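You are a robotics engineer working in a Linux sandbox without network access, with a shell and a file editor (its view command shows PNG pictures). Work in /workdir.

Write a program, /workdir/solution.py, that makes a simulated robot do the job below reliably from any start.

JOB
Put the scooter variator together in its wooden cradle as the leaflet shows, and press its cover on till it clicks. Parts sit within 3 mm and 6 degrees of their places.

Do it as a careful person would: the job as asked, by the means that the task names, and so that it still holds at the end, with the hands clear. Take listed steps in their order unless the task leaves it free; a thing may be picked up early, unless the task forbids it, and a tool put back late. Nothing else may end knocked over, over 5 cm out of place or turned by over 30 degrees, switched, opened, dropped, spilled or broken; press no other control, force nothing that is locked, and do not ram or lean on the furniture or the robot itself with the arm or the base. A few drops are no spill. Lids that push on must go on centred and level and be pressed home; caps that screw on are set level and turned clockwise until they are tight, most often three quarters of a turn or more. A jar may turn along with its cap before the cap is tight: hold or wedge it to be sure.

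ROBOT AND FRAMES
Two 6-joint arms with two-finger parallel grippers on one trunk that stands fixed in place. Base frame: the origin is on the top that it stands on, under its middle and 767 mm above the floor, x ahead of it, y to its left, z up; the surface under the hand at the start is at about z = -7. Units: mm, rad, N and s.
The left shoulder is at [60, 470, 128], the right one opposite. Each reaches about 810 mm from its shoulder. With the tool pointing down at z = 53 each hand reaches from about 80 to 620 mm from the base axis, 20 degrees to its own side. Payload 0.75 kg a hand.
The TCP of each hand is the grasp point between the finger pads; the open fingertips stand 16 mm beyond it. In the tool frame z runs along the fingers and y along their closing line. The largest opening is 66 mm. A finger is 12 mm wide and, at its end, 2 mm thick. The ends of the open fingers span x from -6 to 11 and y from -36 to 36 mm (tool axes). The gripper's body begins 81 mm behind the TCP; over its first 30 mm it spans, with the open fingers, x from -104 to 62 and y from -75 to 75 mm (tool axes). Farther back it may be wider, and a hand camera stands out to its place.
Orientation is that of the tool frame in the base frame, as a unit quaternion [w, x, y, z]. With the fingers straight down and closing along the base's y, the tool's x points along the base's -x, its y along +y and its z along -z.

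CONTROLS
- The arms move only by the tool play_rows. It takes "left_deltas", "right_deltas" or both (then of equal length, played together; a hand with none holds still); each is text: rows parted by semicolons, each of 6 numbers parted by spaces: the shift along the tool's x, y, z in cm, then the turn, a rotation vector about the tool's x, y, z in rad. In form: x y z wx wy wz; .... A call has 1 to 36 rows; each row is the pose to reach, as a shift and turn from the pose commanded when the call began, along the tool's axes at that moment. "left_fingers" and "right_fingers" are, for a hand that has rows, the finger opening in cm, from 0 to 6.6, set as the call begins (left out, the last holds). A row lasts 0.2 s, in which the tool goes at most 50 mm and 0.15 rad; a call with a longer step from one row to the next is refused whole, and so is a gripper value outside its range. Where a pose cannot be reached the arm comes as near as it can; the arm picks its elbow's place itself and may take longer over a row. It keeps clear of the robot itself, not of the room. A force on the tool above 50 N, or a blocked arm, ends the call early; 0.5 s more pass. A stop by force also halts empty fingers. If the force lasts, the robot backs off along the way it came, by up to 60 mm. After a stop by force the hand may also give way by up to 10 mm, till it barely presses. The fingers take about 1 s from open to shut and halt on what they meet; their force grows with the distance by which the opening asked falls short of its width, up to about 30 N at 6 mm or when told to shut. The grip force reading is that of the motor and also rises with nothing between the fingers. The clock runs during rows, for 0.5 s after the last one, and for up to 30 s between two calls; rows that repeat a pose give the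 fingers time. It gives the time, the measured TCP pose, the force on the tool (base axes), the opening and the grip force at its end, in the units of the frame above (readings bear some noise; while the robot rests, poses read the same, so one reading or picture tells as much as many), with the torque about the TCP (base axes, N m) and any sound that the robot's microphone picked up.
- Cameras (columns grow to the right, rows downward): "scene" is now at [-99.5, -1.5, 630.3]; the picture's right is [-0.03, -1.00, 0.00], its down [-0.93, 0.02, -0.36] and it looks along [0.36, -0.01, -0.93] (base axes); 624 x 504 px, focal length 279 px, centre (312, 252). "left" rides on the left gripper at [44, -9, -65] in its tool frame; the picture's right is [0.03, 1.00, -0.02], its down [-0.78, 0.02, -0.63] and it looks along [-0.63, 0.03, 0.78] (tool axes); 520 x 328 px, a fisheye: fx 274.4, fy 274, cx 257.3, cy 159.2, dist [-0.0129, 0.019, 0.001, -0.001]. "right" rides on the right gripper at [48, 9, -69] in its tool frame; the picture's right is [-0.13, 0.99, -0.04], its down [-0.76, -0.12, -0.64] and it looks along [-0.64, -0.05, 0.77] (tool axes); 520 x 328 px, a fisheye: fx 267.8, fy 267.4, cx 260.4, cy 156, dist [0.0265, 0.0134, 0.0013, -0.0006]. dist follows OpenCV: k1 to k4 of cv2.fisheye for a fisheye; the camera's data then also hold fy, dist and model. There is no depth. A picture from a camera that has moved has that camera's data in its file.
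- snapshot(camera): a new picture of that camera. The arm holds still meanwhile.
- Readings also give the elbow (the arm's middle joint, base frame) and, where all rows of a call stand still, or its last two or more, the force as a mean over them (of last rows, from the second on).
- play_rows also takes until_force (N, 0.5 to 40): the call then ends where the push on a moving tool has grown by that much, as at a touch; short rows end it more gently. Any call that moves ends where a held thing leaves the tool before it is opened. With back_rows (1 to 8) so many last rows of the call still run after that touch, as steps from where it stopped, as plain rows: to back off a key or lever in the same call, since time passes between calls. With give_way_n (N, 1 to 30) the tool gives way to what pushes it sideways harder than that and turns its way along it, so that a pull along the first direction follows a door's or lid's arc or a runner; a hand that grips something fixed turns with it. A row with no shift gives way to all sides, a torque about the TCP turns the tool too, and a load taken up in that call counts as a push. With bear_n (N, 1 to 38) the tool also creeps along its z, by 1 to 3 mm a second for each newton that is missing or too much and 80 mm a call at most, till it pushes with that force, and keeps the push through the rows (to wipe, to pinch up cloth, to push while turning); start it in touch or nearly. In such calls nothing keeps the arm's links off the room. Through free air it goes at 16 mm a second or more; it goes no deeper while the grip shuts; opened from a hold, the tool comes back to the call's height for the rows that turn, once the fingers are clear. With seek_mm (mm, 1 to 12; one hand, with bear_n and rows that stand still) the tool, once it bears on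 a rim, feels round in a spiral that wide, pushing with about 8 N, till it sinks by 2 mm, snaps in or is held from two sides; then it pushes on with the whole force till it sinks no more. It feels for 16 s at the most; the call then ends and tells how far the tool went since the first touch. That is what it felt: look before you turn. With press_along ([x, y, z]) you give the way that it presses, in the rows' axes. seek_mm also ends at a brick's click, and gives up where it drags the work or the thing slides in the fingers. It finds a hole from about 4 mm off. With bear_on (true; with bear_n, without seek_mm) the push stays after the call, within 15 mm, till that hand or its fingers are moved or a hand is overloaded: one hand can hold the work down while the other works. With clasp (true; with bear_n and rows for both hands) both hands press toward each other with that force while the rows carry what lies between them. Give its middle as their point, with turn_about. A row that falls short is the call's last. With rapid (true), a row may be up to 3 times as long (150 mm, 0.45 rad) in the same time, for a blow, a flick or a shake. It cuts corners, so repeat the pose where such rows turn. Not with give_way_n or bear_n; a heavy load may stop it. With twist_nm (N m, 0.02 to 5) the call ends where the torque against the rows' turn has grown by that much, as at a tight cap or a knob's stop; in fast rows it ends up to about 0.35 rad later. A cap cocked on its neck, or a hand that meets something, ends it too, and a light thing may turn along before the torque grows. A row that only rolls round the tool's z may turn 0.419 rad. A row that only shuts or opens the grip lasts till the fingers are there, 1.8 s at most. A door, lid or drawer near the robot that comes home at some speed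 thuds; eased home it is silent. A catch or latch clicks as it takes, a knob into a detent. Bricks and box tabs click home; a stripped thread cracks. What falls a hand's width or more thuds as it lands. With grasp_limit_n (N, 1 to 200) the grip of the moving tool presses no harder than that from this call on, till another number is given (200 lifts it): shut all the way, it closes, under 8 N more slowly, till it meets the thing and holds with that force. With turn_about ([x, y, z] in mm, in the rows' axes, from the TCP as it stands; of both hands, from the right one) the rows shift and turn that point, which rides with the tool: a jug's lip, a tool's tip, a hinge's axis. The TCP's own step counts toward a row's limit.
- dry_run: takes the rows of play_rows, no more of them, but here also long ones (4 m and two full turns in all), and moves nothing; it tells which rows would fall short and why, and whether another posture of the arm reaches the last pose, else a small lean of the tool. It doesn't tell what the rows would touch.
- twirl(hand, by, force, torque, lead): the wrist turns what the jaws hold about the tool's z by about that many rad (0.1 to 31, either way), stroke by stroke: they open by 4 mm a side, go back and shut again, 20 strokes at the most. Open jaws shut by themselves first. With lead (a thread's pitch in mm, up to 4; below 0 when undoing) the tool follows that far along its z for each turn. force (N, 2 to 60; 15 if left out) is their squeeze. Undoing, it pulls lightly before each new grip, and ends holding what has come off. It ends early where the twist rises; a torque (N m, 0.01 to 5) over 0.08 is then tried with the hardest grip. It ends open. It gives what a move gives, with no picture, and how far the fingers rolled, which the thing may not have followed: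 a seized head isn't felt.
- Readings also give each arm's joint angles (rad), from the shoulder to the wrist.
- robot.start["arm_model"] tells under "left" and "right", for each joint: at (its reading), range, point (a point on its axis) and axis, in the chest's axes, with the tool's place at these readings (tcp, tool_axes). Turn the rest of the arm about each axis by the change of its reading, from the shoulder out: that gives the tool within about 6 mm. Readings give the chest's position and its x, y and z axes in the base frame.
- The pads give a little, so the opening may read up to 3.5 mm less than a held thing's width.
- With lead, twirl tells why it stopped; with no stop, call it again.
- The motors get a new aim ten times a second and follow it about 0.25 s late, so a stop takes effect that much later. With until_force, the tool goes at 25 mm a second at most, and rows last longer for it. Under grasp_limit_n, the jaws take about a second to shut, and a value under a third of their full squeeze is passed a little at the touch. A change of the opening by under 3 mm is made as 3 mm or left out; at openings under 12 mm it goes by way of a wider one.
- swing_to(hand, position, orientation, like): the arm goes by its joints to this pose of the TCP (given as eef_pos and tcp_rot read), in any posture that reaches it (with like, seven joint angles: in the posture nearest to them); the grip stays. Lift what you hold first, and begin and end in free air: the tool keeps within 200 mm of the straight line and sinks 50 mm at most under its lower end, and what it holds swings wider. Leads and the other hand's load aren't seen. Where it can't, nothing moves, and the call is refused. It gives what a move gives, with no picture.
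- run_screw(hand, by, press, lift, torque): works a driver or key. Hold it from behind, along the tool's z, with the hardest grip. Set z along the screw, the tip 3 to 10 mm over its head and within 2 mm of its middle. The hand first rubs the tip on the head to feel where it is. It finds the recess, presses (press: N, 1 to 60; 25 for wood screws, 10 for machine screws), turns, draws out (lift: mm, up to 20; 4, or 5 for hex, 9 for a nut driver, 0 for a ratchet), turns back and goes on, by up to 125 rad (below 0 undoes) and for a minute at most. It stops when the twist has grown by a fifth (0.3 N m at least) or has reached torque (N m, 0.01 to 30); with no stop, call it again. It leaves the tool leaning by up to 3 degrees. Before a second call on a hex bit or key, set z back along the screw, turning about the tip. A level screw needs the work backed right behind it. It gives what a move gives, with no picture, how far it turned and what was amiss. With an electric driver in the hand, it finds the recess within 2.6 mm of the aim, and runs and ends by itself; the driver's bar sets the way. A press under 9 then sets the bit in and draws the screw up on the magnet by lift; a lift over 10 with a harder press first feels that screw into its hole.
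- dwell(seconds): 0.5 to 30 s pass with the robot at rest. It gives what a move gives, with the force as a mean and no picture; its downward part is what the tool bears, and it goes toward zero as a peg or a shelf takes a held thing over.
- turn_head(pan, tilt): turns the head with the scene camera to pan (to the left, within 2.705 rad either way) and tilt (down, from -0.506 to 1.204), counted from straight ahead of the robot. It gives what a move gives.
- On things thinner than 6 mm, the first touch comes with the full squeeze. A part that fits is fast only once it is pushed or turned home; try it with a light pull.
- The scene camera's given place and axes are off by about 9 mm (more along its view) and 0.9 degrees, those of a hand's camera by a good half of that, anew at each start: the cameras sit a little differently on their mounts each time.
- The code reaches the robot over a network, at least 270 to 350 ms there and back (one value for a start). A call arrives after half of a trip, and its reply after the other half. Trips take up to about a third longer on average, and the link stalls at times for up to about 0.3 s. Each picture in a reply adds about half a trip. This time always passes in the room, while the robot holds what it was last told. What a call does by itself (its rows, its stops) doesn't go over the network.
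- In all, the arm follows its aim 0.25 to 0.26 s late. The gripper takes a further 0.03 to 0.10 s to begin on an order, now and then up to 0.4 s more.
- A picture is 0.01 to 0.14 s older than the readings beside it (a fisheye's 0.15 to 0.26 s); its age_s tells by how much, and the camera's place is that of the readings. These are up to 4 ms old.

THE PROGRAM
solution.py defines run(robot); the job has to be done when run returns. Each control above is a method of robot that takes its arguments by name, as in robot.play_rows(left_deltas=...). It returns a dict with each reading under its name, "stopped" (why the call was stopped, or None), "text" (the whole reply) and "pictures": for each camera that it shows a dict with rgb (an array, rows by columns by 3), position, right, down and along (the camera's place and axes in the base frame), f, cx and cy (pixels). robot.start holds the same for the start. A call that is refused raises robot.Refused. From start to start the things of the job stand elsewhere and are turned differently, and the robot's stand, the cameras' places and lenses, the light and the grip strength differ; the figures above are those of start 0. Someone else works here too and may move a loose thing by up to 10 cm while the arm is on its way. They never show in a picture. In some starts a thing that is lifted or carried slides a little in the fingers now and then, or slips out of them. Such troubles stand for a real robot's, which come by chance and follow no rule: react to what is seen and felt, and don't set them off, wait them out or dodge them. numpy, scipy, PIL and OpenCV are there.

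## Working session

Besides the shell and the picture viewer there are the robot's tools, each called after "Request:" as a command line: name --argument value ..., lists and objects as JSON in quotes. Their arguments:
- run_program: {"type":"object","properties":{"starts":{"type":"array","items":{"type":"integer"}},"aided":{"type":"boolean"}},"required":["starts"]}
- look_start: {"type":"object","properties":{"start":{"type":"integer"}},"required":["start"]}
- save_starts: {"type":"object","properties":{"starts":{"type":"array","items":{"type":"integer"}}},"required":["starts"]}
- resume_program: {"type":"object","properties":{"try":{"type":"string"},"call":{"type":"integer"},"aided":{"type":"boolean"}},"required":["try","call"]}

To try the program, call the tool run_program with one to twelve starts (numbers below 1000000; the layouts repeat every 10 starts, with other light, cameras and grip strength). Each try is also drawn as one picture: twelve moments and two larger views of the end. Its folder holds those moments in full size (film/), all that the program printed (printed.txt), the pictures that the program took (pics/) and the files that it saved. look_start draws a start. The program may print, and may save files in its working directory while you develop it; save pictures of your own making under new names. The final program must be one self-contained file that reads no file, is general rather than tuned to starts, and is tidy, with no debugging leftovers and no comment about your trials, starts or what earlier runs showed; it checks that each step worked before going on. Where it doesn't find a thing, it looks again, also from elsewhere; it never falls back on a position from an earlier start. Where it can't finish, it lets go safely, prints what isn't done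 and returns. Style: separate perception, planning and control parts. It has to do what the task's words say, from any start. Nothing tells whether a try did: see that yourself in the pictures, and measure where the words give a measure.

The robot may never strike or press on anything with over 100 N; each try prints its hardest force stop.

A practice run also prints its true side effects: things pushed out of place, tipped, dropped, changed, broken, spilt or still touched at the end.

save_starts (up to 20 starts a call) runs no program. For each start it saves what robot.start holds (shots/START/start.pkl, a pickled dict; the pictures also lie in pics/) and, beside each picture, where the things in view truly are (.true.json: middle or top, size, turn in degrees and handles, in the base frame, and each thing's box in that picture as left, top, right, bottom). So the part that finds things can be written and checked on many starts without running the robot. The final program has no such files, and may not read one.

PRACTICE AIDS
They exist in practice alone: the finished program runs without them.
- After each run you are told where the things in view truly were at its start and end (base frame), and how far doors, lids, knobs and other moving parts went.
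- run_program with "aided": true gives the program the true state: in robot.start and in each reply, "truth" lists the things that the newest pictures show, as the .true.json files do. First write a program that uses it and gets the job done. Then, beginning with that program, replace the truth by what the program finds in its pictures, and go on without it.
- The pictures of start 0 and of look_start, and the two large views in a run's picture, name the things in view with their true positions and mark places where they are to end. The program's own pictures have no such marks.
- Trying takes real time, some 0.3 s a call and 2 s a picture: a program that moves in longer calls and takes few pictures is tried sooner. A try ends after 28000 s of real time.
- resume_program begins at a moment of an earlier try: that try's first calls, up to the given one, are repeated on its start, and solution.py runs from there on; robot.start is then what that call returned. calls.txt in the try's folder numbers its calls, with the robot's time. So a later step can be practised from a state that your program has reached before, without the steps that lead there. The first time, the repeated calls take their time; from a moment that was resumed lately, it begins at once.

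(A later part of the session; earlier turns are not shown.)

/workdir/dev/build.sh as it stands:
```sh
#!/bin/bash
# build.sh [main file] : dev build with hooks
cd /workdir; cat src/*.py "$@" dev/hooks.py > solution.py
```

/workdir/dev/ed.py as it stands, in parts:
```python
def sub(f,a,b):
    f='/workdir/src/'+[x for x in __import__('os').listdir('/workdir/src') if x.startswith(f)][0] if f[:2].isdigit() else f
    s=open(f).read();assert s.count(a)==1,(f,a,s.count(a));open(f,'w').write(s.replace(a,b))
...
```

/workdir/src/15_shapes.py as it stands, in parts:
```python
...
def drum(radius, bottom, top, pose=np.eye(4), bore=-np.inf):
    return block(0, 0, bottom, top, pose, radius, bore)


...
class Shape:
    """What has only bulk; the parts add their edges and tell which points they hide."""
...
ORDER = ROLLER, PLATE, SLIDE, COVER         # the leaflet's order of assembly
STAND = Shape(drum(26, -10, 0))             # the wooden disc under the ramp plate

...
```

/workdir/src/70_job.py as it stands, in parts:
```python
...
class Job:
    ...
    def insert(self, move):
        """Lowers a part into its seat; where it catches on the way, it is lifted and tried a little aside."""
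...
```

```bash
cd /workdir && cat src/60_arm.py src/70_job.py
```

```text
# ======================================================================================
# Control: the arms
# ======================================================================================

class Arm:
    """Moves one hand through true tool poses.

    Friction makes each joint trail its aim by a nearly fixed angle, so the aims lead the wanted
    angles by that much; the leads are learnt from where the joints come to rest.
    """

    def __init__(self, robot, hand):
        self.robot, self.hand, self.rig = robot, hand, Rig(robot.start, hand)
        self.chain = self.rig.chain
        self.sag, self.slack = np.array([0, 12, 6, 0, 0, 0]) / 1000, np.array([2.5, 12, 8, 2, 2.5, 2]) / 1000
        self.load, self.heard_click = None, False
        self.read(robot.start)
        self.aim = self.joints

    @property
    def pose(self):
        return self.rig.tool_pose(self.joints)

    @property
    def upward_force(self):
        return self.reply[f"{self.hand}_wrist_force"][2]

    def listen(self, reply):
        self.heard_click |= any(word in str(reply.get("heard")) for word in ("snap", "click"))
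        return reply

    def read(self, reply):
        """Takes in a reply; the joint angles are sharpened with the finer readings of the tool."""
        self.reply, self.opening = self.listen(reply), reply[f"{self.hand}_gripper_width"]
        joints = np.array(reply[f"{self.hand}_joint angles"])[self.chain.used] * self.chain.signs
        rotation = Rotation.from_quat(np.roll(reply[f"{self.hand}_tcp_rot"], -1)).as_matrix()
        to_tool, noise = inverse(self.chain.forward(joints)), np.repeat([0.1, 0.0007], 3)
        miss = untwist(to_tool @ pose_of(rotation, reply[f"{self.hand}_eef_pos"])) / noise
        nudges = np.eye(6) * 0.0005
        slopes = np.array([untwist(to_tool @ self.chain.forward(joints + nudge)) for nudge in nudges]) / noise
        self.joints = joints + nudges @ np.linalg.solve(slopes @ slopes.T + np.eye(6), slopes @ miss)

    def anchor(self):
        """Commands the present pose outright, so that later rows count from a known pose."""
        self.aim, pose = self.joints, self.chain.forward(self.joints)
        orientation = np.roll(Rotation.from_matrix(pose[:3, :3]).as_quat(), 1)
        self.read(self.robot.swing_to(hand=self.hand, position=pose[:3, 3].tolist(), orientation=orientation.tolist(),
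                                      like=[float(angle) for angle in self.reply[f"{self.hand}_joint angles"]]))

    def play(self, aims, opening=None):
        """Plays joint aims as rows; steps that are too long for one row are divided."""
        rows = []
        for before, after in itertools.pairwise([self.aim, *aims]):
            step = untwist(inverse(self.chain.forward(before)) @ self.chain.forward(after))
            rows += list(np.linspace(before, after, int(max(length(step[:3]) / 48, length(step[3:]) / 0.146)) + 2)[1:])
        options = {} if opening is None else {f"{self.hand}_fingers": float(np.clip(opening, 0, WIDE)) / 10}
        for batch in np.array_split(rows, (len(rows) + 35) // 36):
            to_tool = inverse(self.chain.forward(self.aim))
            steps = [untwist(to_tool @ self.chain.forward(aim)) / (10, 10, 10, 1, 1, 1) for aim in batch]
            options[f"{self.hand}_deltas"] = "; ".join(" ".join(f"{v:.6f}" for v in step) for step in steps)
            self.read(self.robot.play_rows(**options))
            self.aim = batch[-1]
            if self.reply["stopped"] or "out of reach" in self.reply["text"]:
                reason = self.reply["stopped"] or "a pose was out of reach"
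                self.anchor()
                raise Setback(f"the {self.hand} arm stopped: {reason}")

    def follow(self, poses, opening=None):
        """Goes through poses in free air, a row each."""
        reached, ways, aims = self.joints, np.zeros(6), []
        for pose in poses:
            step = self.rig.joints_for(pose) - reached
            moving = np.abs(step) > 0.001
            reached, ways = reached + step * moving, np.where(moving, np.sign(step), ways)
            aims.append(reached - self.sag + ways * self.slack)
        self.play(aims + aims[-1:], opening)
        miss = np.clip(self.joints - reached, -0.012, 0.012) * np.abs(ways)
        self.sag += miss * (0.1, 0.5, 0.4, 0.1, 0.1, 0.1)
        self.slack = np.maximum(self.slack - 0.1 * miss * ways, 0)

    def rise(self, height, step=7):
        self.follow(straight(self.pose, shift(z=height) @ self.pose, step))

    def nudge(self, move):
        """Shifts the command; unlike a change of its orientation, that hardly shakes the hand."""
        self.play([self.chain.solve(shift(*move) @ self.chain.forward(self.aim))])

    def creep(self, point, goal, step=2.5):
        """Lowers a point of the tool frame to goal in small steps, steering it along the plumb line.

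        Ends early where the hand is held up with a few newtons; returns the height left.
        """
        outward = turn(Z, self.joints[0])[:3, 0]
        axes = np.array([outward, np.cross(Z, outward), Z])
        miss, free_forces = axes @ (apply(self.pose, point) - goal), [8.0]
        side, level = np.sign(self.aim[0] - self.joints[0]), miss[2]
        for _ in range(int(level / step) + 12):
            if miss[2] < 0.5:
                break
            stride = min(step, max(level, 0))
            level -= stride
            sideways = -0.6 * miss[1] * (abs(miss[1]) > 0.25)
            if sideways * side < 0:
                side, sideways = -side, sideways - side
            sink = np.clip(0.6 * (miss[2] - level) + 0.4 * stride, 1.1, 1.3 * step)
            self.nudge(axes.T @ np.clip((-0.35 * miss[0], sideways, -sink), -10, 10))
            before, miss = miss[2], axes @ (apply(self.pose, point) - goal)
            LOG('      creep',miss,'sink %.1f'%sink,self.reply[self.hand+'_wrist_force'])
            if before - miss[2] > 0.6 * sink:
                free_forces.append(self.upward_force)
            elif self.upward_force > max(2.0, np.median(free_forces)) + 4.5:
                break
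        return miss[2]

    def burden(self):
        """The weight that hangs on the hand; going up and then down cancels the joints' friction."""
        self.rise(10, 3)
        going_up = self.upward_force
        self.rise(-8, 3)
        LOG('  burden',going_up,self.upward_force)
        return -(going_up + self.upward_force) / 2

    def press(self, most=40.0):
        """Pushes straight down, harder and harder, till just after a click is heard."""
        for _ in range(30):
            if length(self.reply[f"{self.hand}_wrist_force"]) > most:
                break
            last = self.heard_click
            self.nudge(-2.5 * Z)
            LOG('      press',tips_of(self.pose),self.reply[self.hand+'_wrist_force'])
            if last:
                break
        for _ in range(30):
            if self.upward_force < 8:
                break
            self.nudge(min(6.0, self.upward_force / 4) * Z)

    def set_fingers(self, opening):
        self.play([self.aim], opening)

    def look(self):
        picture = self.listen(self.robot.snapshot(camera=self.hand))["pictures"][self.hand]
        return View(picture, self.rig, self.joints, self.opening)


# ======================================================================================
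# Control: the job
# ======================================================================================

class Job:
    def __init__(self, robot):
        self.robot, self.bench, self.move = robot, None, None
        self.arms = {hand: Arm(robot, hand) for hand in HANDS}
        self.arm, self.surveys, self.setbacks = self.arms["left"], 0, 0

    @property
    def planner(self):
        rigs = sorted((arm.rig for arm in self.arms.values()), key=lambda rig: rig is not self.arm.rig)
        return Planner(rigs, self.bench, self.setbacks)

    @property
    def clicked(self):
        return any(arm.heard_click for arm in self.arms.values())

    # ---- getting about

    def travel(self, goal, opening=None):
        arm = self.arm
        route = plan_route(arm.rig, self.bench, arm.pose, goal, max(arm.opening, opening or 0), arm.load)
        if route is None:
            raise Setback(f"the {arm.hand} hand found no free way")
        arm.follow(route, opening)

    def park(self):
        self.travel(parking_pose(self.arm.rig), WIDE)

    def use(self, hand):
        if hand != self.arm.hand:
            self.park()
            self.arm = self.arms[hand]

    # ---- looking

    def look_from(self, poses):
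        views = []
        for pose in poses:
            with suppress(Setback):
                self.travel(pose, WIDE)
                views.append(self.arm.look())
        return views

    def look_at(self, point, nearest=135):
        """Three views of a point; the hand that is at work takes them unless it is too far off."""
        if length(point - self.arm.chain.shoulder) > 620:
            self.use(min(HANDS, key=lambda hand: length(point - self.arms[hand].chain.shoulder)))
        nearest += 10 * (self.setbacks % 3)
        views = self.look_from(plan_looks(self.arm.rig, self.bench, self.arm.pose, point, nearest))
        if len(views) < 2:
            raise Setback(f"the {self.arm.hand} hand found no place to look from")
        return views

    def survey(self):
        views = []
        for hand in reversed(HANDS):
            self.use(hand)
            views += self.look_from(plan_survey(self.arm.rig, self.bench, self.surveys))
        self.surveys += 1
        return views

    def sight_board(self):
        """Finds the board roughly with the head camera; if need be with the hands aside and the head turned."""
        picture = self.robot.start["pictures"]["scene"]
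        for pan, tilt in ((0.0, 1.2), (0.0, 0.9), (0.4, 1.1), (-0.4, 1.1), (0.0, 1.05)):
            if board := find_board([View(picture)], 5.0):
                return board
            for arm in self.arms.values():
                arm.follow(straight(arm.pose, parking_pose(arm.rig), 30))
            self.robot.turn_head(pan=pan, tilt=tilt)
            picture = self.robot.snapshot(camera="scene")["pictures"]["scene"]
        raise Unfinished("the parts board was not found")

    def prepare(self):
        """Calibrates the arms and finds the board, the pulley and the parts."""
        for arm in self.arms.values():
            arm.anchor()
        bench = self.bench = Bench(self.sight_board(), [arm.chain.shoulder for arm in self.arms.values()])
        views = []
        while bench.pulley is None:
            try:
                views += self.survey()
                calibrate(views, bench)
                bench.board = measure_board(bench, views)
                bench.pulley = find_pulley(bench, views)
            except Setback as setback:
                if self.note(setback) > 2:
                    raise Unfinished(setback) from None
        take_stock(bench, views)
        LOG('prepared',len(bench.loose),'scale %.3f'%bench.pulley.scale)

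    def search(self, shape):
        """Looks the whole bench over again."""
        views = self.survey()
        self.bench.move_board(measure_board(self.bench, views))
        take_stock(self.bench, views)
        if self.bench.missing(shape) > 0:
            self.review(shape)

    def review(self, shape):
        """Checks the pulley, and the parts of one shape in it."""
        views = self.look_at(self.bench.pulley.position)
        track_pulley(self.bench, views)
        check_seats(self.bench, shape, views)
        LOG('  review',len(self.bench.fitted),TRUTH(shape.name));SHOW('review',views[-1],self.bench.pulley,*self.bench.fitted[::-1])

    def examine(self, part):
        """Takes a close look at a loose part, to learn on which face it lies."""
        bench = self.bench
        bench.loose.remove(part)
        ground = np.r_[part.position[:2], bench.level(part.position)]
        views = self.look_at(part.position)
        part = locate(part.shape, part.scale, ground, views, bench.others(part), 10)
        LOG('  examined',bench.board.to_own(part.position),part.pose[2,:3],'%.2f'%part.match);SHOW('examined',views[-1],part)
        if part.match < SURE:
            raise Setback(f"the {part.shape.name} is not where it was expected")
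        bench.loose.append(part)
        return part

    # ---- handling parts

    def grip(self, move):
        """Takes a last look from above, and shuts the fingers on the part."""
        self.use(move.rig.hand)
        arm, bench, self.move = self.arm, self.bench, move
        self.travel(shift(z=HOVER) @ move.grasp, move.opening)
        views, near = [arm.look()], bench.others(move.part)
        part = sweep([move.part], views, level_offsets(5, 1), 1.0, near)[0]
        part = fit(part, views, (2, 2, 0.3, 0, 0, 0.1), blockers=near)
        LOG('  hover',untwist(inverse(move.part.pose)@part.pose)*K6,'%.2f'%part.match);SHOW('hover',views[0],part)
        bench.forget(move.part)
        if part.match < SURE:
            raise Setback(f"the {part.shape.name} is no longer where it was")
        grasp = part.pose @ inverse(move.part.pose) @ move.grasp
        arm.follow(straight(arm.pose, shift(z=18) @ grasp, 7))
        arm.creep(Fingers.tips, tips_of(grasp), 3.5)
        arm.set_fingers(0)
        LOG('  grip %.1f'%(arm.opening-move.width),untwist(inverse(grasp)@arm.pose)*K6)
        if not -3.5 < arm.opening - move.width < 1.5:
            raise Setback(f"the fingers missed the {part.shape.name}")
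        hold = inverse(grasp) @ part.pose
        hold[[0, 2], 3] = apply(inverse(arm.pose), part.position)[[0, 2]]
        arm.load = part.at(hold)

    def carry(self, goal, height):
        self.arm.rise(20)
        self.travel(shift(z=height) @ goal @ inverse(self.arm.load.pose))

    def let_go(self):
        arm = self.arm
        arm.load = None
        if arm.opening < WIDE - 4:
            arm.set_fingers(arm.opening + 4)
        if (height := self.bench.pulley.position[2] + 45 - tips_of(arm.pose)[2]) > 5:
            arm.rise(min(height, 35))

    def lay_down(self, goal):
        """Sets the held part down until it touches."""
        self.carry(goal, 20)
        arm = self.arm
        arm.creep(arm.load.position, goal[:3, 3] - 1.5 * Z, 3.5)
        self.bench.loose.insert(0, arm.load.at(goal))
        SHOW('laid',arm.look(),arm.load.at(arm.pose@arm.load.pose))
        self.let_go()

    def work_loose(self, move):
        """Rocks a wedged roller out from between the rails, like a cork, and lays it on them."""
        self.grip(move)
        arm = self.arm
        pose = shift(z=6) @ arm.pose
        for _ in range(4):
            arm.follow(plan_rocking(arm.rig, self.bench, pose, arm.load.at(pose @ arm.load.pose)))
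            SHOW('rocked',arm.look(),arm.load.at(arm.pose@arm.load.pose))
            if arm.burden() < 4.5:
                self.lay_down(move.goal)
                return self.review(ROLLER)
        arm.creep(arm.load.position, move.part.position)
        self.let_go()
        raise Setback("a roller is stuck between the rails")

    def line_up(self, seat):
        """Looks at the held part and the pulley under it, and squares the part with its seat."""
        arm, bench = self.arm, self.bench
        view = arm.look()
        held = sight_load(arm.load, view)
        pulley = fit(bench.pulley, [view], (1, 1, 0.1, 0, 0, 0.01), blockers=[held, *bench.fitted])
        LOG('  held',(held.position-apply(arm.pose,arm.load.position))@arm.pose[:3,:3],untwist(inverse(arm.pose)@held.pose@inverse(arm.load.pose))[3:]/DEG,'%.2f'%held.match,'pulley',(pulley.position-bench.pulley.position)[:2],'%.2f'%(untwist(inverse(bench.pulley.pose)@pulley.pose)[5]/DEG),'%.2f'%pulley.match);SHOW('held',view,held,pulley,*bench.fitted)
        if held.match < FOUND:
            raise Setback(f"the {held.shape.name} has shifted in the fingers")
        if held.shape.count > 1:        # the large parts hide the pulley
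            if pulley.match < FOUND:
                raise Setback("the pulley is no longer where it was")
            seat = pulley.pose @ inverse(bench.pulley.pose) @ seat
        arm.load = held.at(inverse(arm.pose) @ held.pose)
        arm.follow(straight(arm.pose, shift(z=HOVER - 7) @ seat @ inverse(arm.load.pose), 5))
        return seat

    def insert(self, move):
        """Lowers a part into its seat; where it catches on the way, it is lifted and tried a little aside."""
        self.grip(move)
        self.carry(move.goal, HOVER)
        arm, shape = self.arm, move.part.shape
        for aside in 0.7 * np.array([0 * X, -X, X, Y, -Y]):
            seat = self.line_up(move.goal)
            left = arm.creep(arm.load.position, apply(seat, aside))
            LOG('  down left %.1f'%left,REL(self.bench.pulley,arm.load.at(arm.pose@arm.load.pose)));SHOW('down',arm.look(),arm.load.at(arm.pose@arm.load.pose),self.bench.pulley,*self.bench.fitted)
            if left < 3:
                self.bench.fitted.append(arm.load.at(seat))
                self.let_go()
                return self.review(shape)
            arm.rise(max(5, HOVER - left))
        raise Setback(f"the {shape.name} doesn't go into its seat")

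    # ---- the steps

    def advance(self, shape):
        """Brings a loose part into its seat, or a step nearer to that."""
        bench = self.bench
        parts = [part for part in bench.loose if part.shape is shape]
        if not parts:
            return self.search(shape)
        part = min(parts, key=lambda part: (not bench.on_pulley(part), bench.wedges(part)))
        if not part.match or shape is SLIDE and not bench.on_pulley(part):
            part = self.examine(part)
        if bench.wedges(part) and (move := self.planner.unwedging(part)):
            LOG('unwedge',bench.board.to_own(part.position),DESCRIBE(move))
            self.work_loose(move)
        elif not bench.wedges(part) and (move := self.planner.fitting(part)):
            LOG('insert',shape.name,bench.board.to_own(part.position),DESCRIBE(move))
            if move.rig is not self.arm.rig or not bench.fitted:
                seat = inverse(bench.pulley.pose) @ move.goal
                self.use(move.rig.hand)
                track_pulley(bench, self.look_at(bench.pulley.position))
                move.goal = bench.pulley.pose @ seat
            self.insert(move)
        elif not bench.wedges(part) and (move := self.planner.turning(part)):
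            LOG('turn',shape.name,bench.board.to_own(part.position),DESCRIBE(move),bench.board.to_own(move.goal[:3,3]),move.goal[2,:3])
            self.grip(move)
            self.lay_down(move.goal)
        else:
            bench.forget(part)
            raise Setback(f"no hand can take hold of a {shape.name}")

    def press_cover(self, shape):
        """Takes the seated cover by its neck and pushes it straight down till it clicks."""
        if self.bench.free_seats(shape):
            return self.advance(shape)
        cover = self.bench.fitted[-1]
        if not (move := self.planner.transfer(cover, [cover.pose])):
            raise Setback("no hand can press the cover")
        self.grip(move)
        self.bench.fitted.append(cover)
        self.arm.load = None
        self.arm.press()
        self.let_go()
        self.review(shape)
        if not self.clicked:
            raise Setback("the cover has not clicked")

    def recover(self, shape):
        """Puts back what the hand holds, and looks afresh at the pulley and the place of the setback."""
        spot = tips_of(self.arm.pose)
        if self.arm.load and self.arm.opening > 8:
            self.lay_down(self.move.part.pose)
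        else:
            self.let_go()
        self.review(shape)
        if self.bench.missing(shape) > 0:
            spot[2] = self.bench.level(spot)
            with suppress(Setback):
                take_stock(self.bench, self.look_at(spot, 190), spot)
            LOG('  looked round; missing',self.bench.missing(shape))

    def note(self, setback):
        LOG('SETBACK',setback)
        self.setbacks += 1
        return self.setbacks

    def persist(self, step, shape, done):
        """Repeats a step until it is done, recovering from setbacks."""
        trouble = None
        for _ in range(8 + 4 * shape.count):
            try:
                if trouble:
                    self.recover(shape)
                trouble = None
                CHECKPOINT(self)
                if done():
                    return
                step(shape)
            except Setback as setback:
                trouble = setback
                self.note(setback)
        raise Unfinished(trouble or f"a {shape.name} was not found or would not stay in its seat")

    def assemble(self):
        if self.bench is None: #DEV
         self.prepare()
        for shape in ORDER:
            self.persist(self.advance, shape, lambda: not self.bench.free_seats(shape))
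        self.persist(self.press_cover, COVER, lambda: self.clicked and not self.bench.free_seats(COVER))

    def withdraw(self):
        """Sets down what is held and takes the hand clear."""
        with suppress(Setback):
            if self.arm.load:
                self.lay_down(self.move.part.pose)
        with suppress(Setback):
            if self.arm.load:
                self.arm.creep(Fingers.tips, np.r_[tips_of(self.arm.pose)[:2], self.bench.table], 5)
        with suppress(Setback):
            if self.move:
                self.let_go()
        with suppress(Setback):
            if self.bench:
                self.park()

    def left_to_do(self):
        counts = {shape: len(self.bench.free_seats(shape)) if self.move else shape.count for shape in ORDER}
        steps = [f"fit {count} x {shape.name}" for shape, count in counts.items() if count]
        return ", ".join(steps + ["press the cover on"] * (not self.clicked))


def run(robot):
    job = RESUME(robot)
    try:
        job.assemble()
        print("The variator is together, and its cover has clicked.")
    except (Unfinished, robot.Refused) as reason:
        print(f"Stopped, as {reason}. Not done: {job.left_to_do()}.")
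    finally:
        job.withdraw()
```

```bash
cd /workdir && cat dev/hooks.py dev/lib.py dev/show.py dev/ed.py dev/det.py; ls runs | tail -40; du -sh runs; df -h . | tail -1
```

```text
# ---------------------------------------------------------------- dev hooks
import pickle as _pk, time as _tm, traceback as _tb, os as _os, sys as _sys
np.set_printoptions(precision=2,suppress=True,linewidth=190)
cv2.setNumThreads(1)
_LOG=[None];_R=[None]
def LOG(*a):
    if _LOG[0] is None: _LOG[0]=open('log.txt','a',buffering=1)
    r=_R[0];print('[%d %.0f]'%(r.n,r.t) if r else '',*a,file=_LOG[0])
class _Rec:
    def __init__(s,robot):
        s._r=robot;s.start=robot.start;s.Refused=robot.Refused;s.n=0;s.t=0;s.truth=robot.start.get('truth')
        s.f=open('log.pkl','wb') if type(robot).__name__!='Replay' else None;s.put(('start',{},robot.start));_R[0]=s
    def put(s,x):
        if s.f: _pk.dump(x,s.f);s.f.flush()
    def __getattr__(s,name):
        def call(**k):
            try: r=getattr(s._r,name)(**k)
            except s.Refused as e: s.put((name,k,str(e)));s.n+=1;LOG('REFUSED',name,e);raise
            s.n+=1;s.t=r.get('time_s',s.t);s.put((name,k,r))
            if r.get('truth'): s.truth=r['truth']
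            odd=[l for l in r['text'].split('\n') if l and not l.startswith(('time_s','left_','right_','chest','head pan','left joints','right joints'))]
            if name!='snapshot' and (r.get('stopped') or odd): LOG('!!',name,r.get('stopped'),odd)
            return r
        return call
K6=np.repeat([1,1/DEG],3)
_SH={s.name:s for s in (PULLEY,ROLLER,PLATE,SLIDE,COVER)}
def SHOW(tag,view,*things):
    _os.makedirs('show',exist_ok=True);t=things[0];u=view.project(t.position);half=max(55,(t.shape.girth+10)*275/length(view.eye-t.position));s=200/half
    M=np.array([[s,0,200-s*u[0]],[0,s,200-s*u[1]]]);im=cv2.warpAffine(view.rgb[...,::-1].copy(),M,(400,400),flags=cv2.INTER_CUBIC)
    for th,col in zip(things[:2],((0,0,255),(0,255,0))):
        for p in visible_edges(th,view,[o for o in things if o is not th])[1][::2 if th.shape is SLIDE else 1]:
            q=M@[p[0],p[1],1];cv2.circle(im,(int(q[0]*16),int(q[1]*16)),14,col,-1,cv2.LINE_AA,4)
    cv2.putText(im,'%d %s'%(_R[0].n,tag),(3,15),0,.5,(0,255,255),1);cv2.imwrite('show/%04d_%s.jpg'%(_R[0].n,tag),im)
def REL(pulley,part):
    p=inverse(pulley.pose)@part.pose;a=heading(p[:3,3])
    return 'r %.2f a %.1f z %.2f yaw %.1f tilt %.1f'%(length(p[:2,3])/pulley.scale,a/DEG,p[2,3]/pulley.scale,(heading(p[:,1])/DEG-90),np.arcsin(p[2,1] if part.shape is ROLLER else length(p[:2,2]))/DEG)
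def TRUTH(name):
    T=_R[0].truth or [];P=[t for t in T if 'pulley' in t['name']]
    if P: _R[0].pulley=P[0]
    P=vars(_R[0]).get('pulley');out='truth'
    for t in T if P else ():
        d=np.subtract(t.get('centre',(0,0,0)),P['centre'])
        if name in t['name'] and length(d[:2])<50: out+=' (r%.1f a%.0f z%.0f y%.0f t%s)'%(length(d[:2]),wrap(heading(d)/DEG-P['yaw']-30,360),d[2]-9.5,wrap(t['yaw']-P['yaw']-30,360),t.get('tilt'))
    return out+(' pyaw %s'%P['yaw'] if P else '')
def DESCRIBE(m):
    if m is None: return None
    f=lambda p:'yaw %.0f pitch %.0f room %.2f'%(heading(p[:,1])/DEG-90,np.arcsin(p[2,0])/DEG,m.rig.room(p))
    return '%s %s -> %s w %.1f/%.1f'%(m.rig.hand,f(m.grasp),f(m.goal@inverse(m.part.pose)@m.grasp),m.width,m.opening)
def _enc(x):
    if isinstance(x,Thing): return ('T',getattr(x.shape,'name','board' if x.shape is BOARD else None),x.shape.bulk,x.pose,x.scale,x.match)
    return [_enc(y) for y in x] if isinstance(x,list) else x
def _dec(x):
    if isinstance(x,tuple) and x[0]=='T': return Thing(dict(_SH,board=BOARD).get(x[1]) or Shape(*x[2]),*x[3:])
    return [_dec(y) for y in x] if isinstance(x,list) else x
def CHECKPOINT(job):
    r=_R[0];_os.makedirs('ck',exist_ok=True)
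    d=dict(start={k:(v if k!='pictures' else {h:dict(p,rgb=p['rgb'][:2,:2]) for h,p in v.items()}) for k,v in r.start.items()},hand=job.arm.hand,counts=(job.surveys,job.setbacks),bench={k:_enc(v) for k,v in vars(job.bench).items()},
        arms={h:({k:_enc(v) for k,v in vars(a).items() if k not in('robot','rig','chain')},{k:vars(a.rig)[k] for k in('errors','mount','base')}) for h,a in job.arms.items()})
    _pk.dump(d,open('ck/%d.pkl'%r.n,'wb'));LOG('CHECKPOINT')
def RESUME(robot):
    d=globals().get('_STATE')
    if not d: return Job(robot)
    import base64;d=_pk.loads(base64.b64decode(d));robot.start=d['start'];robot.n=globals()['_N'];job=Job(robot)
    job.bench=Bench.__new__(Bench);vars(job.bench).update({k:_dec(v) for k,v in d['bench'].items()});job.arm=job.arms[d['hand']];job.surveys,job.setbacks=d.get('counts',(1,0));vars(job.bench).setdefault('stands',[])
    for h,(a,g) in d['arms'].items(): vars(job.arms[h]).update({k:_dec(v) for k,v in a.items()});vars(job.arms[h].rig).update(g)
    return job
_run=run
def run(robot):
    t=_tm.process_time()
    try: _run(_Rec(robot))
    except Exception:
        LOG(_tb.format_exc());print('EXC',_tb.format_exc()[-300:])
    LOG('end; cpu',round(_tm.process_time()-t))
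import glob,pickle,time,sys,json,os
sys.path.insert(0,'/workdir/dev')
for _f in sorted(glob.glob('/workdir/src/*.py')): exec(compile(open(_f).read(),_f,'exec'))
np.set_printoptions(precision=2,suppress=True,linewidth=190)
cv2.setNumThreads(1)
from mont import *
def truth_of(s):
    T={}
    for f in glob.glob(f'/workdir/shots/{s}/pics/*.true.json'):
        d=json.load(open(f));d=d if isinstance(d,list) else d.get('things',d)
        for t in d:T[(t['name'],tuple(t.get('centre',t.get('top',()))))]=t
    return list(T.values())
def calls(run):
    f=open(run+'/log.pkl','rb');L=[]
    try:
        while 1:L.append(pickle.load(f))
    except Exception: return L
RUNS=['007_start20','011_start21','011_start23','011_start24','011_start26','011_start28']
def survey(r,cal=True):
    V,st=pickle.load(open(f'/workdir/runs/{r}/survey.pkl','rb'))
    rigs={h:Rig(st,h) for h in HANDS}
    bench=Bench(find_board([View(st['pictures']['scene'])],5),[g.chain.shoulder for g in rigs.values()])
    if cal:
        e,bench.table=pickle.load(open(f'/workdir/runs/{r}/cal.pkl','rb'))
        for h in HANDS: vars(rigs[h]).update(e[h])
    return [View(p,rigs[h],j,o) for h,p,j,o in V],bench,rigs,st
RUNS+=['012_start%d'%s for s in (31,32,33,34,35,36,38,39,50,53,60)]
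def named(st,n): return [t for t in st['truth'] if n in t['name']]
def par(f,items):
    import multiprocessing as mp
    with mp.get_context('fork').Pool(2) as p: return p.map(f,items,1)

def save_cal(path,rigs,bench): pickle.dump(({h:{k:vars(rigs[h])[k] for k in ('errors','mount','base')} for h in HANDS},bench.table),open(path,'wb'))
def LOG(*a): pass
def align(things,st):
    """rigid transform own frame -> truth frame from the things"""
    A=[];B=[]
    for t in things:
        c=t.to_base((0,0,{PULLEY:-9.5,COVER:14.35,PLATE:5.75}.get(t.shape,0)));TT=np.array([x['centre'] for x in named(st,t.shape.name)])
        if len(TT) and length(c-TT).min()<9: A.append(c);B.append(TT[length(c-TT).argmin()])
    A=np.array(A);B=np.array(B);R=Rotation.align_vectors(B-B.mean(0),A-A.mean(0))[0].as_matrix()
    T=pose_of(R,B.mean(0)-R@A.mean(0));return T,apply(T,A)-B
_h=open('/workdir/dev/hooks.py').read();exec(_h[_h.index('K6='):_h.index('def SHOW')]+_h[_h.index('def REL'):_h.index('def TRUTH')]+_h[_h.index('def DESCRIBE'):_h.index('def CHECKPOINT')])
def SHOW(*a): pass
class _Bot:
    def __init__(s,st): s.start=st
def job_at(run,n=None):
    """Job rebuilt from the last checkpoint at or before call n"""
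    ns=sorted(int(f[:-4]) for f in os.listdir(f'/workdir/runs/{run}/ck'));k=max([k for k in ns if n is None or k<=n] or ns[:1])
    d=pickle.load(open(f'/workdir/runs/{run}/ck/{k}.pkl','rb'));job=Job(_Bot(d['start']))
    job.bench=Bench.__new__(Bench);vars(job.bench).update({k:_dec(v) for k,v in d['bench'].items()});job.arm=job.arms[d['hand']];vars(job.bench).setdefault('stands',[])
    for h,(a,g) in d['arms'].items(): vars(job.arms[h]).update({k:_dec(v) for k,v in a.items()});vars(job.arms[h].rig).update(g)
    return job
def replay(run,job=None):
    """{call: (name,args,reply,{hand:joints},view)}"""
    L=calls('/workdir/runs/'+run);job=job or job_at(run);out={};n0=len(open(f'/workdir/runs/{run}/calls.txt').readlines())-len(L)+1
    arms={h:Arm(job.robot,h) for h in HANDS}
    for i,(name,k,r) in enumerate(L):
        v=None
        if isinstance(r,str): continue
        if name=='snapshot':
            h=k['camera']
            if h in HANDS: v=View(r['pictures'][h],job.arms[h].rig,arms[h].joints,arms[h].opening)
        else:
            for a in arms.values(): a.read(r)
        out[n0+i]=(name,k,r,{h:a.joints for h,a in arms.items()},v)
    return out
import sys,glob,cv2
sys.path.insert(0,'/workdir/dev')
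from mont import mont
# show.py RUN [pattern] [cols] [size] [from] [to]
a=sys.argv[1:]+[None]*5
fs=[f for r in sorted(glob.glob('/workdir/runs/%s*'%a[0])) for f in sorted(f for p in (a[1] or '').split(',') for f in glob.glob(r+'/show/*%s*'%p))]
fs=[f for f in fs if int(a[4] or 0)<=int(f.split('/')[-1][:4])<=int(a[5] or 9999)]
s=int(a[3] or 300);ims=[]
for f in fs:
    im=cv2.resize(cv2.imread(f),(s,s),interpolation=cv2.INTER_AREA);cv2.putText(im,f.split('/')[-3][9:],(3,s-5),0,.45,(0,255,255),1);ims.append(im)
cv2.imwrite('/tmp/a.png',mont(ims,int(a[2] or 4)));print(len(fs))
def sub(f,a,b):
    f='/workdir/src/'+[x for x in __import__('os').listdir('/workdir/src') if x.startswith(f)][0] if f[:2].isdigit() else f
    s=open(f).read();assert s.count(a)==1,(f,a,s.count(a));open(f,'w').write(s.replace(a,b))
def between(f,a,b,new):
    """replace from the start of a up to the start of b (None = end)"""
    f='/workdir/src/'+[x for x in __import__('os').listdir('/workdir/src') if x.startswith(f)][0] if f[:2].isdigit() else f
    s=open(f).read();assert s.count(a)==1,(f,a,s.count(a));i=s.index(a);j=s.index(b,i+1) if b else len(s);open(f,'w').write(s[:i]+new+s[j:])
from lib import *
def face(t): k=np.abs(t.pose[2,:3]).argmax();return '+-'[int(t.pose[2,k]<0)]+'xyz'[k]
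def f(r):
    views,bench,rigs,st=survey(r);t0=time.time()
    measure_board(bench,views);bench.pulley=find_pulley(bench,views);t1=time.time();take_stock(bench,views);t2=time.time()
    T,E=align(bench.parts,st);b=named(st,'board')[0]
    out='%s t%.0f+%.0f n%d sc %.3f/%.3f m%.2f byaw %.1f bz %.1f m%.2f maxerr %s'%(r[-2:],t1-t0,t2-t1,len(bench.parts),bench.pulley.scale,b['size'][0]/534,bench.pulley.match,heading((T@bench.board.pose)[:,0])/DEG-b['yaw']-90,bench.board.position[2]-bench.table,bench.board.match,np.abs(E).max(0).round(1))
    out+=' '+' '.join('%s %.2f'%(face(t),t.match) for t in bench.loose if t.shape is SLIDE)
    pickle.dump([(t.shape.name,t.pose,t.scale) for t in bench.parts],open(f'runs/{r}/found.pkl','wb'))
    ims=[]
    if 0 and os.path.exists(f'runs/{r}/close.pkl'):
        out+=' | close'
        for n,p,V in pickle.load(open(f'runs/{r}/close.pkl','rb')):
            if n!='slide piece':continue
            V=[View(p,rigs[h],j,o) for h,p,j,o in V];t=min(bench.loose,key=lambda t:length(t.position-p))
            q=t.position.copy();q[2]=bench.level(q);u=locate(SLIDE,t.scale,q,V,bench.others(t))
            out+=' %s %.2f(%.0f/%.0f) %.1f'%(face(u),u.match,u.evidence,u.second,length(u.position-t.position))
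            if face(u)!='+z' or u.match<.6: ims+=[crop(v,u.position,14,150,[visible_edges(u,v)[1][::2]],1.6,r[-2:]+face(u)) for v in V]
    return out,ims
R=par(f,RUNS);print('\n'.join(o for o,i in R))
005_start0
005_start3
005_start4
006_start0
007_start20
008_start20
009_start20
009_start30
009_start40
010_start20
010_start30
011_start21
011_start22
011_start23
011_start24
011_start26
011_start28
012_start31
012_start32
012_start33
012_start34
012_start35
012_start36
012_start37
012_start38
012_start39
012_start50
012_start53
012_start60
013_start45
013_start48
014_start48
015_start48
016_start48
017_start48
018_start48
019_start42
019_start46
019_start49
020_start42
2.1G	runs
/dev/vda        252G  3.6G   78G   5% /
```

```bash
cd /workdir && python - <<'E'
import sys;sys.path.insert(0,'dev')
from ed import *
sub('15','STAND = Shape(drum(26, -10, 0))  ','STAND = Shape(drum(38, -10, 0))  ')
E
dev/build.sh && python -c "import solution"
```

```text
(no output)
```

Request:
run_program --starts '[70,65,69,63]' --aided true

```text
start 70: the program ran to its end; ended at 1239 s after 674 calls; force stops 0; side effects: none; picture: runs/021_start70/film.png
truly, at the start (base frame, mm): yellow roller middle [248.0, 234.0, 13.0], turned 179.0 degrees; yellow roller middle [248.0, 169.0, 13.0], turned 179.0 degrees; yellow roller middle [247.0, 139.0, 13.0], turned 179.0 degrees; yellow roller middle [288.0, 228.0, 13.0], turned 176.0 degrees; yellow roller middle [377.0, 274.0, 13.0], turned 153.0 degrees; yellow roller middle [304.0, 138.0, 13.0], turned -1.0 degrees; ramp plate middle [251.0, -104.0, 20.0], turned 58.0 degrees; slide piece middle [168.0, 65.0, -1.0], turned -43.0 degrees; slide piece middle [329.0, 175.0, 11.0], turned -12.0 degrees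; slide piece middle [156.0, 80.0, 0.0], turned -27.0 degrees; variator cover middle [334.0, -180.0, 19.0], turned -83.0 degrees; variator pulley middle [302.0, 24.0, 25.0], turned -91.0 degrees; variator leaflet middle [523.0, 10.0, 131.0], turned -91.0 degrees; blue parts board middle [302.0, 24.0, 5.0], turned -91.0 degrees; rag middle [268.0, -411.0, 11.0], its own corners [[264.0, -400.0, 3.0], [294.0, -427.0, -7.0], [428.0, -399.0, -6.0], [206.0, -329.0, -1.0]], 45% lying open
truly, at the end (base frame, mm): ramp plate middle [302.0, 23.0, 41.0], turned 29.0 degrees; slide piece middle [322.0, 55.0, 38.0], turned 59.0 degrees; slide piece middle [265.0, 24.0, 39.0], turned 179.0 degrees; slide piece middle [320.0, -10.0, 39.0], turned -61.0 degrees; variator cover middle [302.0, 23.0, 45.0], turned -115.0 degrees; rag middle [268.0, -411.0, 11.0], its own corners [[264.0, -400.0, 3.0], [294.0, -427.0, -7.0], [428.0, -399.0, -6.0], [206.0, -329.0, -1.0]], 45% lying open
Stopped, as the right hand found no place to look from. Not done: .

start 65: the program ran to its end; ended at 854 s after 521 calls; force stops 0; side effects: none; picture: runs/021_start65/film.png
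truly, at the start (base frame, mm): yellow roller middle [203.0, 114.0, 14.0], turned 73.0 degrees; yellow roller middle [230.0, 217.0, 14.0], turned 1.0 degrees; yellow roller middle [231.0, 168.0, 14.0], turned 1.0 degrees; yellow roller middle [290.0, 169.0, 14.0], turned -89.0 degrees; yellow roller middle [229.0, 266.0, 14.0], turned -1.0 degrees; yellow roller middle [202.0, 44.0, 14.0], turned -103.0 degrees; ramp plate middle [249.0, -98.0, 21.0], turned 78.0 degrees; slide piece middle [289.0, 218.0, 13.0], turned 110.0 degrees; slide piece middle [378.0, 256.0, 12.0], turned 131.0 degrees; slide piece middle [287.0, 258.0, 12.0], turned -98.0 degrees; variator cover middle [355.0, -159.0, 20.0], turned -80.0 degrees; variator pulley middle [292.0, 52.0, 27.0], turned -89.0 degrees; variator leaflet middle [527.0, 49.0, 116.0], turned -87.0 degrees; blue parts board middle [292.0, 52.0, 6.0], turned -89.0 degrees; rag middle [275.0, -384.0, 12.0], its own corners [[270.0, -373.0, 3.0], [302.0, -399.0, -6.0], [435.0, -366.0, -5.0], [210.0, -305.0, -1.0]], 45% lying open; drive plate middle [693.0, -256.0, 12.0], turned 124.0 degrees
truly, at the end (base frame, mm): ramp plate middle [289.0, 52.0, 43.0], turned 33.0 degrees; slide piece middle [310.0, 20.0, 40.0], turned -57.0 degrees; slide piece middle [251.0, 50.0, 40.0], turned -177.0 degrees; slide piece middle [307.0, 86.0, 40.0], turned 63.0 degrees; variator cover middle [290.0, 54.0, 50.0], turned -154.0 degrees; rag middle [275.0, -384.0, 12.0], its own corners [[270.0, -373.0, 3.0], [302.0, -399.0, -6.0], [435.0, -366.0, -5.0], [210.0, -305.0, -1.0]], 45% lying open
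Stopped, as the right hand found no place to look from. Not done: press the cover on.

start 69: the program ran to its end; ended at 861 s after 488 calls; force stops 0; side effects: none; picture: runs/021_start69/film.png
truly, at the start (base frame, mm): yellow roller middle [175.0, 219.0, 14.0], turned -176.0 degrees; yellow roller middle [181.0, 170.0, 14.0], turned 5.0 degrees; yellow roller middle [322.0, -110.0, 14.0], turned -131.0 degrees; yellow roller middle [234.0, 226.0, 14.0], turned -173.0 degrees; yellow roller middle [239.0, 177.0, 14.0], turned 4.0 degrees; yellow roller middle [225.0, 118.0, 14.0], turned 77.0 degrees; ramp plate middle [234.0, -107.0, 21.0], turned -65.0 degrees; slide piece middle [290.0, 105.0, 13.0], turned -36.0 degrees; slide piece middle [117.0, 65.0, 1.0], turned -98.0 degrees; slide piece middle [186.0, 128.0, 13.0], turned -79.0 degrees; variator cover middle [323.0, -201.0, 20.0], turned 7.0 degrees; variator leaflet middle [479.0, 62.0, 131.0], turned -83.0 degrees; variator pulley middle [259.0, 12.0, 27.0], turned -83.0 degrees; blue parts board middle [259.0, 12.0, 6.0], turned -83.0 degrees; rag middle [284.0, -423.0, 12.0], its own corners [[278.0, -413.0, 3.0], [312.0, -435.0, -6.0], [441.0, -390.0, -5.0], [212.0, -351.0, -1.0]], 45% lying open; drive plate middle [673.0, -316.0, 11.0], turned -54.0 degrees
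truly, at the end (base frame, mm): ramp plate middle [259.0, 13.0, 43.0], turned 37.0 degrees; slide piece middle [275.0, 48.0, 40.0], turned 67.0 degrees; slide piece middle [282.0, -18.0, 40.0], turned -53.0 degrees; slide piece middle [222.0, 8.0, 40.0], turned -173.0 degrees; variator cover middle [259.0, 12.0, 48.0], turned -47.0 degrees; rag middle [284.0, -423.0, 12.0], its own corners [[278.0, -413.0, 3.0], [312.0, -435.0, -6.0], [441.0, -390.0, -5.0], [212.0, -351.0, -1.0]], 45% lying open; drive plate middle [673.0, -316.0, 11.0], turned -54.0 degrees
Stopped, as the right hand found no place to look from. Not done: press the cover on.

start 63: the program ran to its end; ended at 933 s after 570 calls; force stops 0; side effects: none; picture: runs/021_start63/film.png
truly, at the start (base frame, mm): yellow roller middle [188.0, 245.0, 19.0], turned -160.0 degrees; yellow roller middle [197.0, 193.0, 19.0], turned 176.0 degrees; yellow roller middle [238.0, 145.0, 19.0], turned -2.0 degrees; yellow roller middle [272.0, 247.0, 19.0], turned -180.0 degrees; yellow roller middle [275.0, 197.0, 19.0], turned 0.0 degrees; yellow roller middle [298.0, 148.0, 19.0], turned -163.0 degrees; ramp plate middle [242.0, -90.0, 26.0], turned 9.0 degrees; slide piece middle [118.0, 287.0, 5.0], turned 71.0 degrees; slide piece middle [194.0, 316.0, 5.0], turned -167.0 degrees; slide piece middle [396.0, 327.0, 4.0], turned -93.0 degrees; variator cover middle [365.0, -163.0, 25.0], turned 93.0 degrees; variator pulley middle [287.0, 28.0, 32.0], turned -86.0 degrees; blue parts board middle [287.0, 28.0, 11.0], turned -86.0 degrees; variator leaflet middle [507.0, 33.0, 132.0], turned -86.0 degrees; cylinder head middle [704.0, 219.0, 49.0], turned -93.0 degrees
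truly, at the end (base frame, mm): ramp plate middle [287.0, 26.0, 48.0], turned -85.0 degrees; slide piece middle [309.0, -6.0, 46.0], turned -55.0 degrees; slide piece middle [303.0, 61.0, 45.0], turned 65.0 degrees; slide piece middle [248.0, 23.0, 46.0], turned -175.0 degrees; variator cover middle [287.0, 27.0, 53.0], turned -171.0 degrees; rag middle [288.0, -408.0, 16.0], its own corners [[283.0, -397.0, 7.0], [316.0, -422.0, -2.0], [447.0, -383.0, -1.0], [220.0, -332.0, 3.0]], 45% lying open
Stopped, as the right hand found no place to look from. Not done: press the cover on.
```

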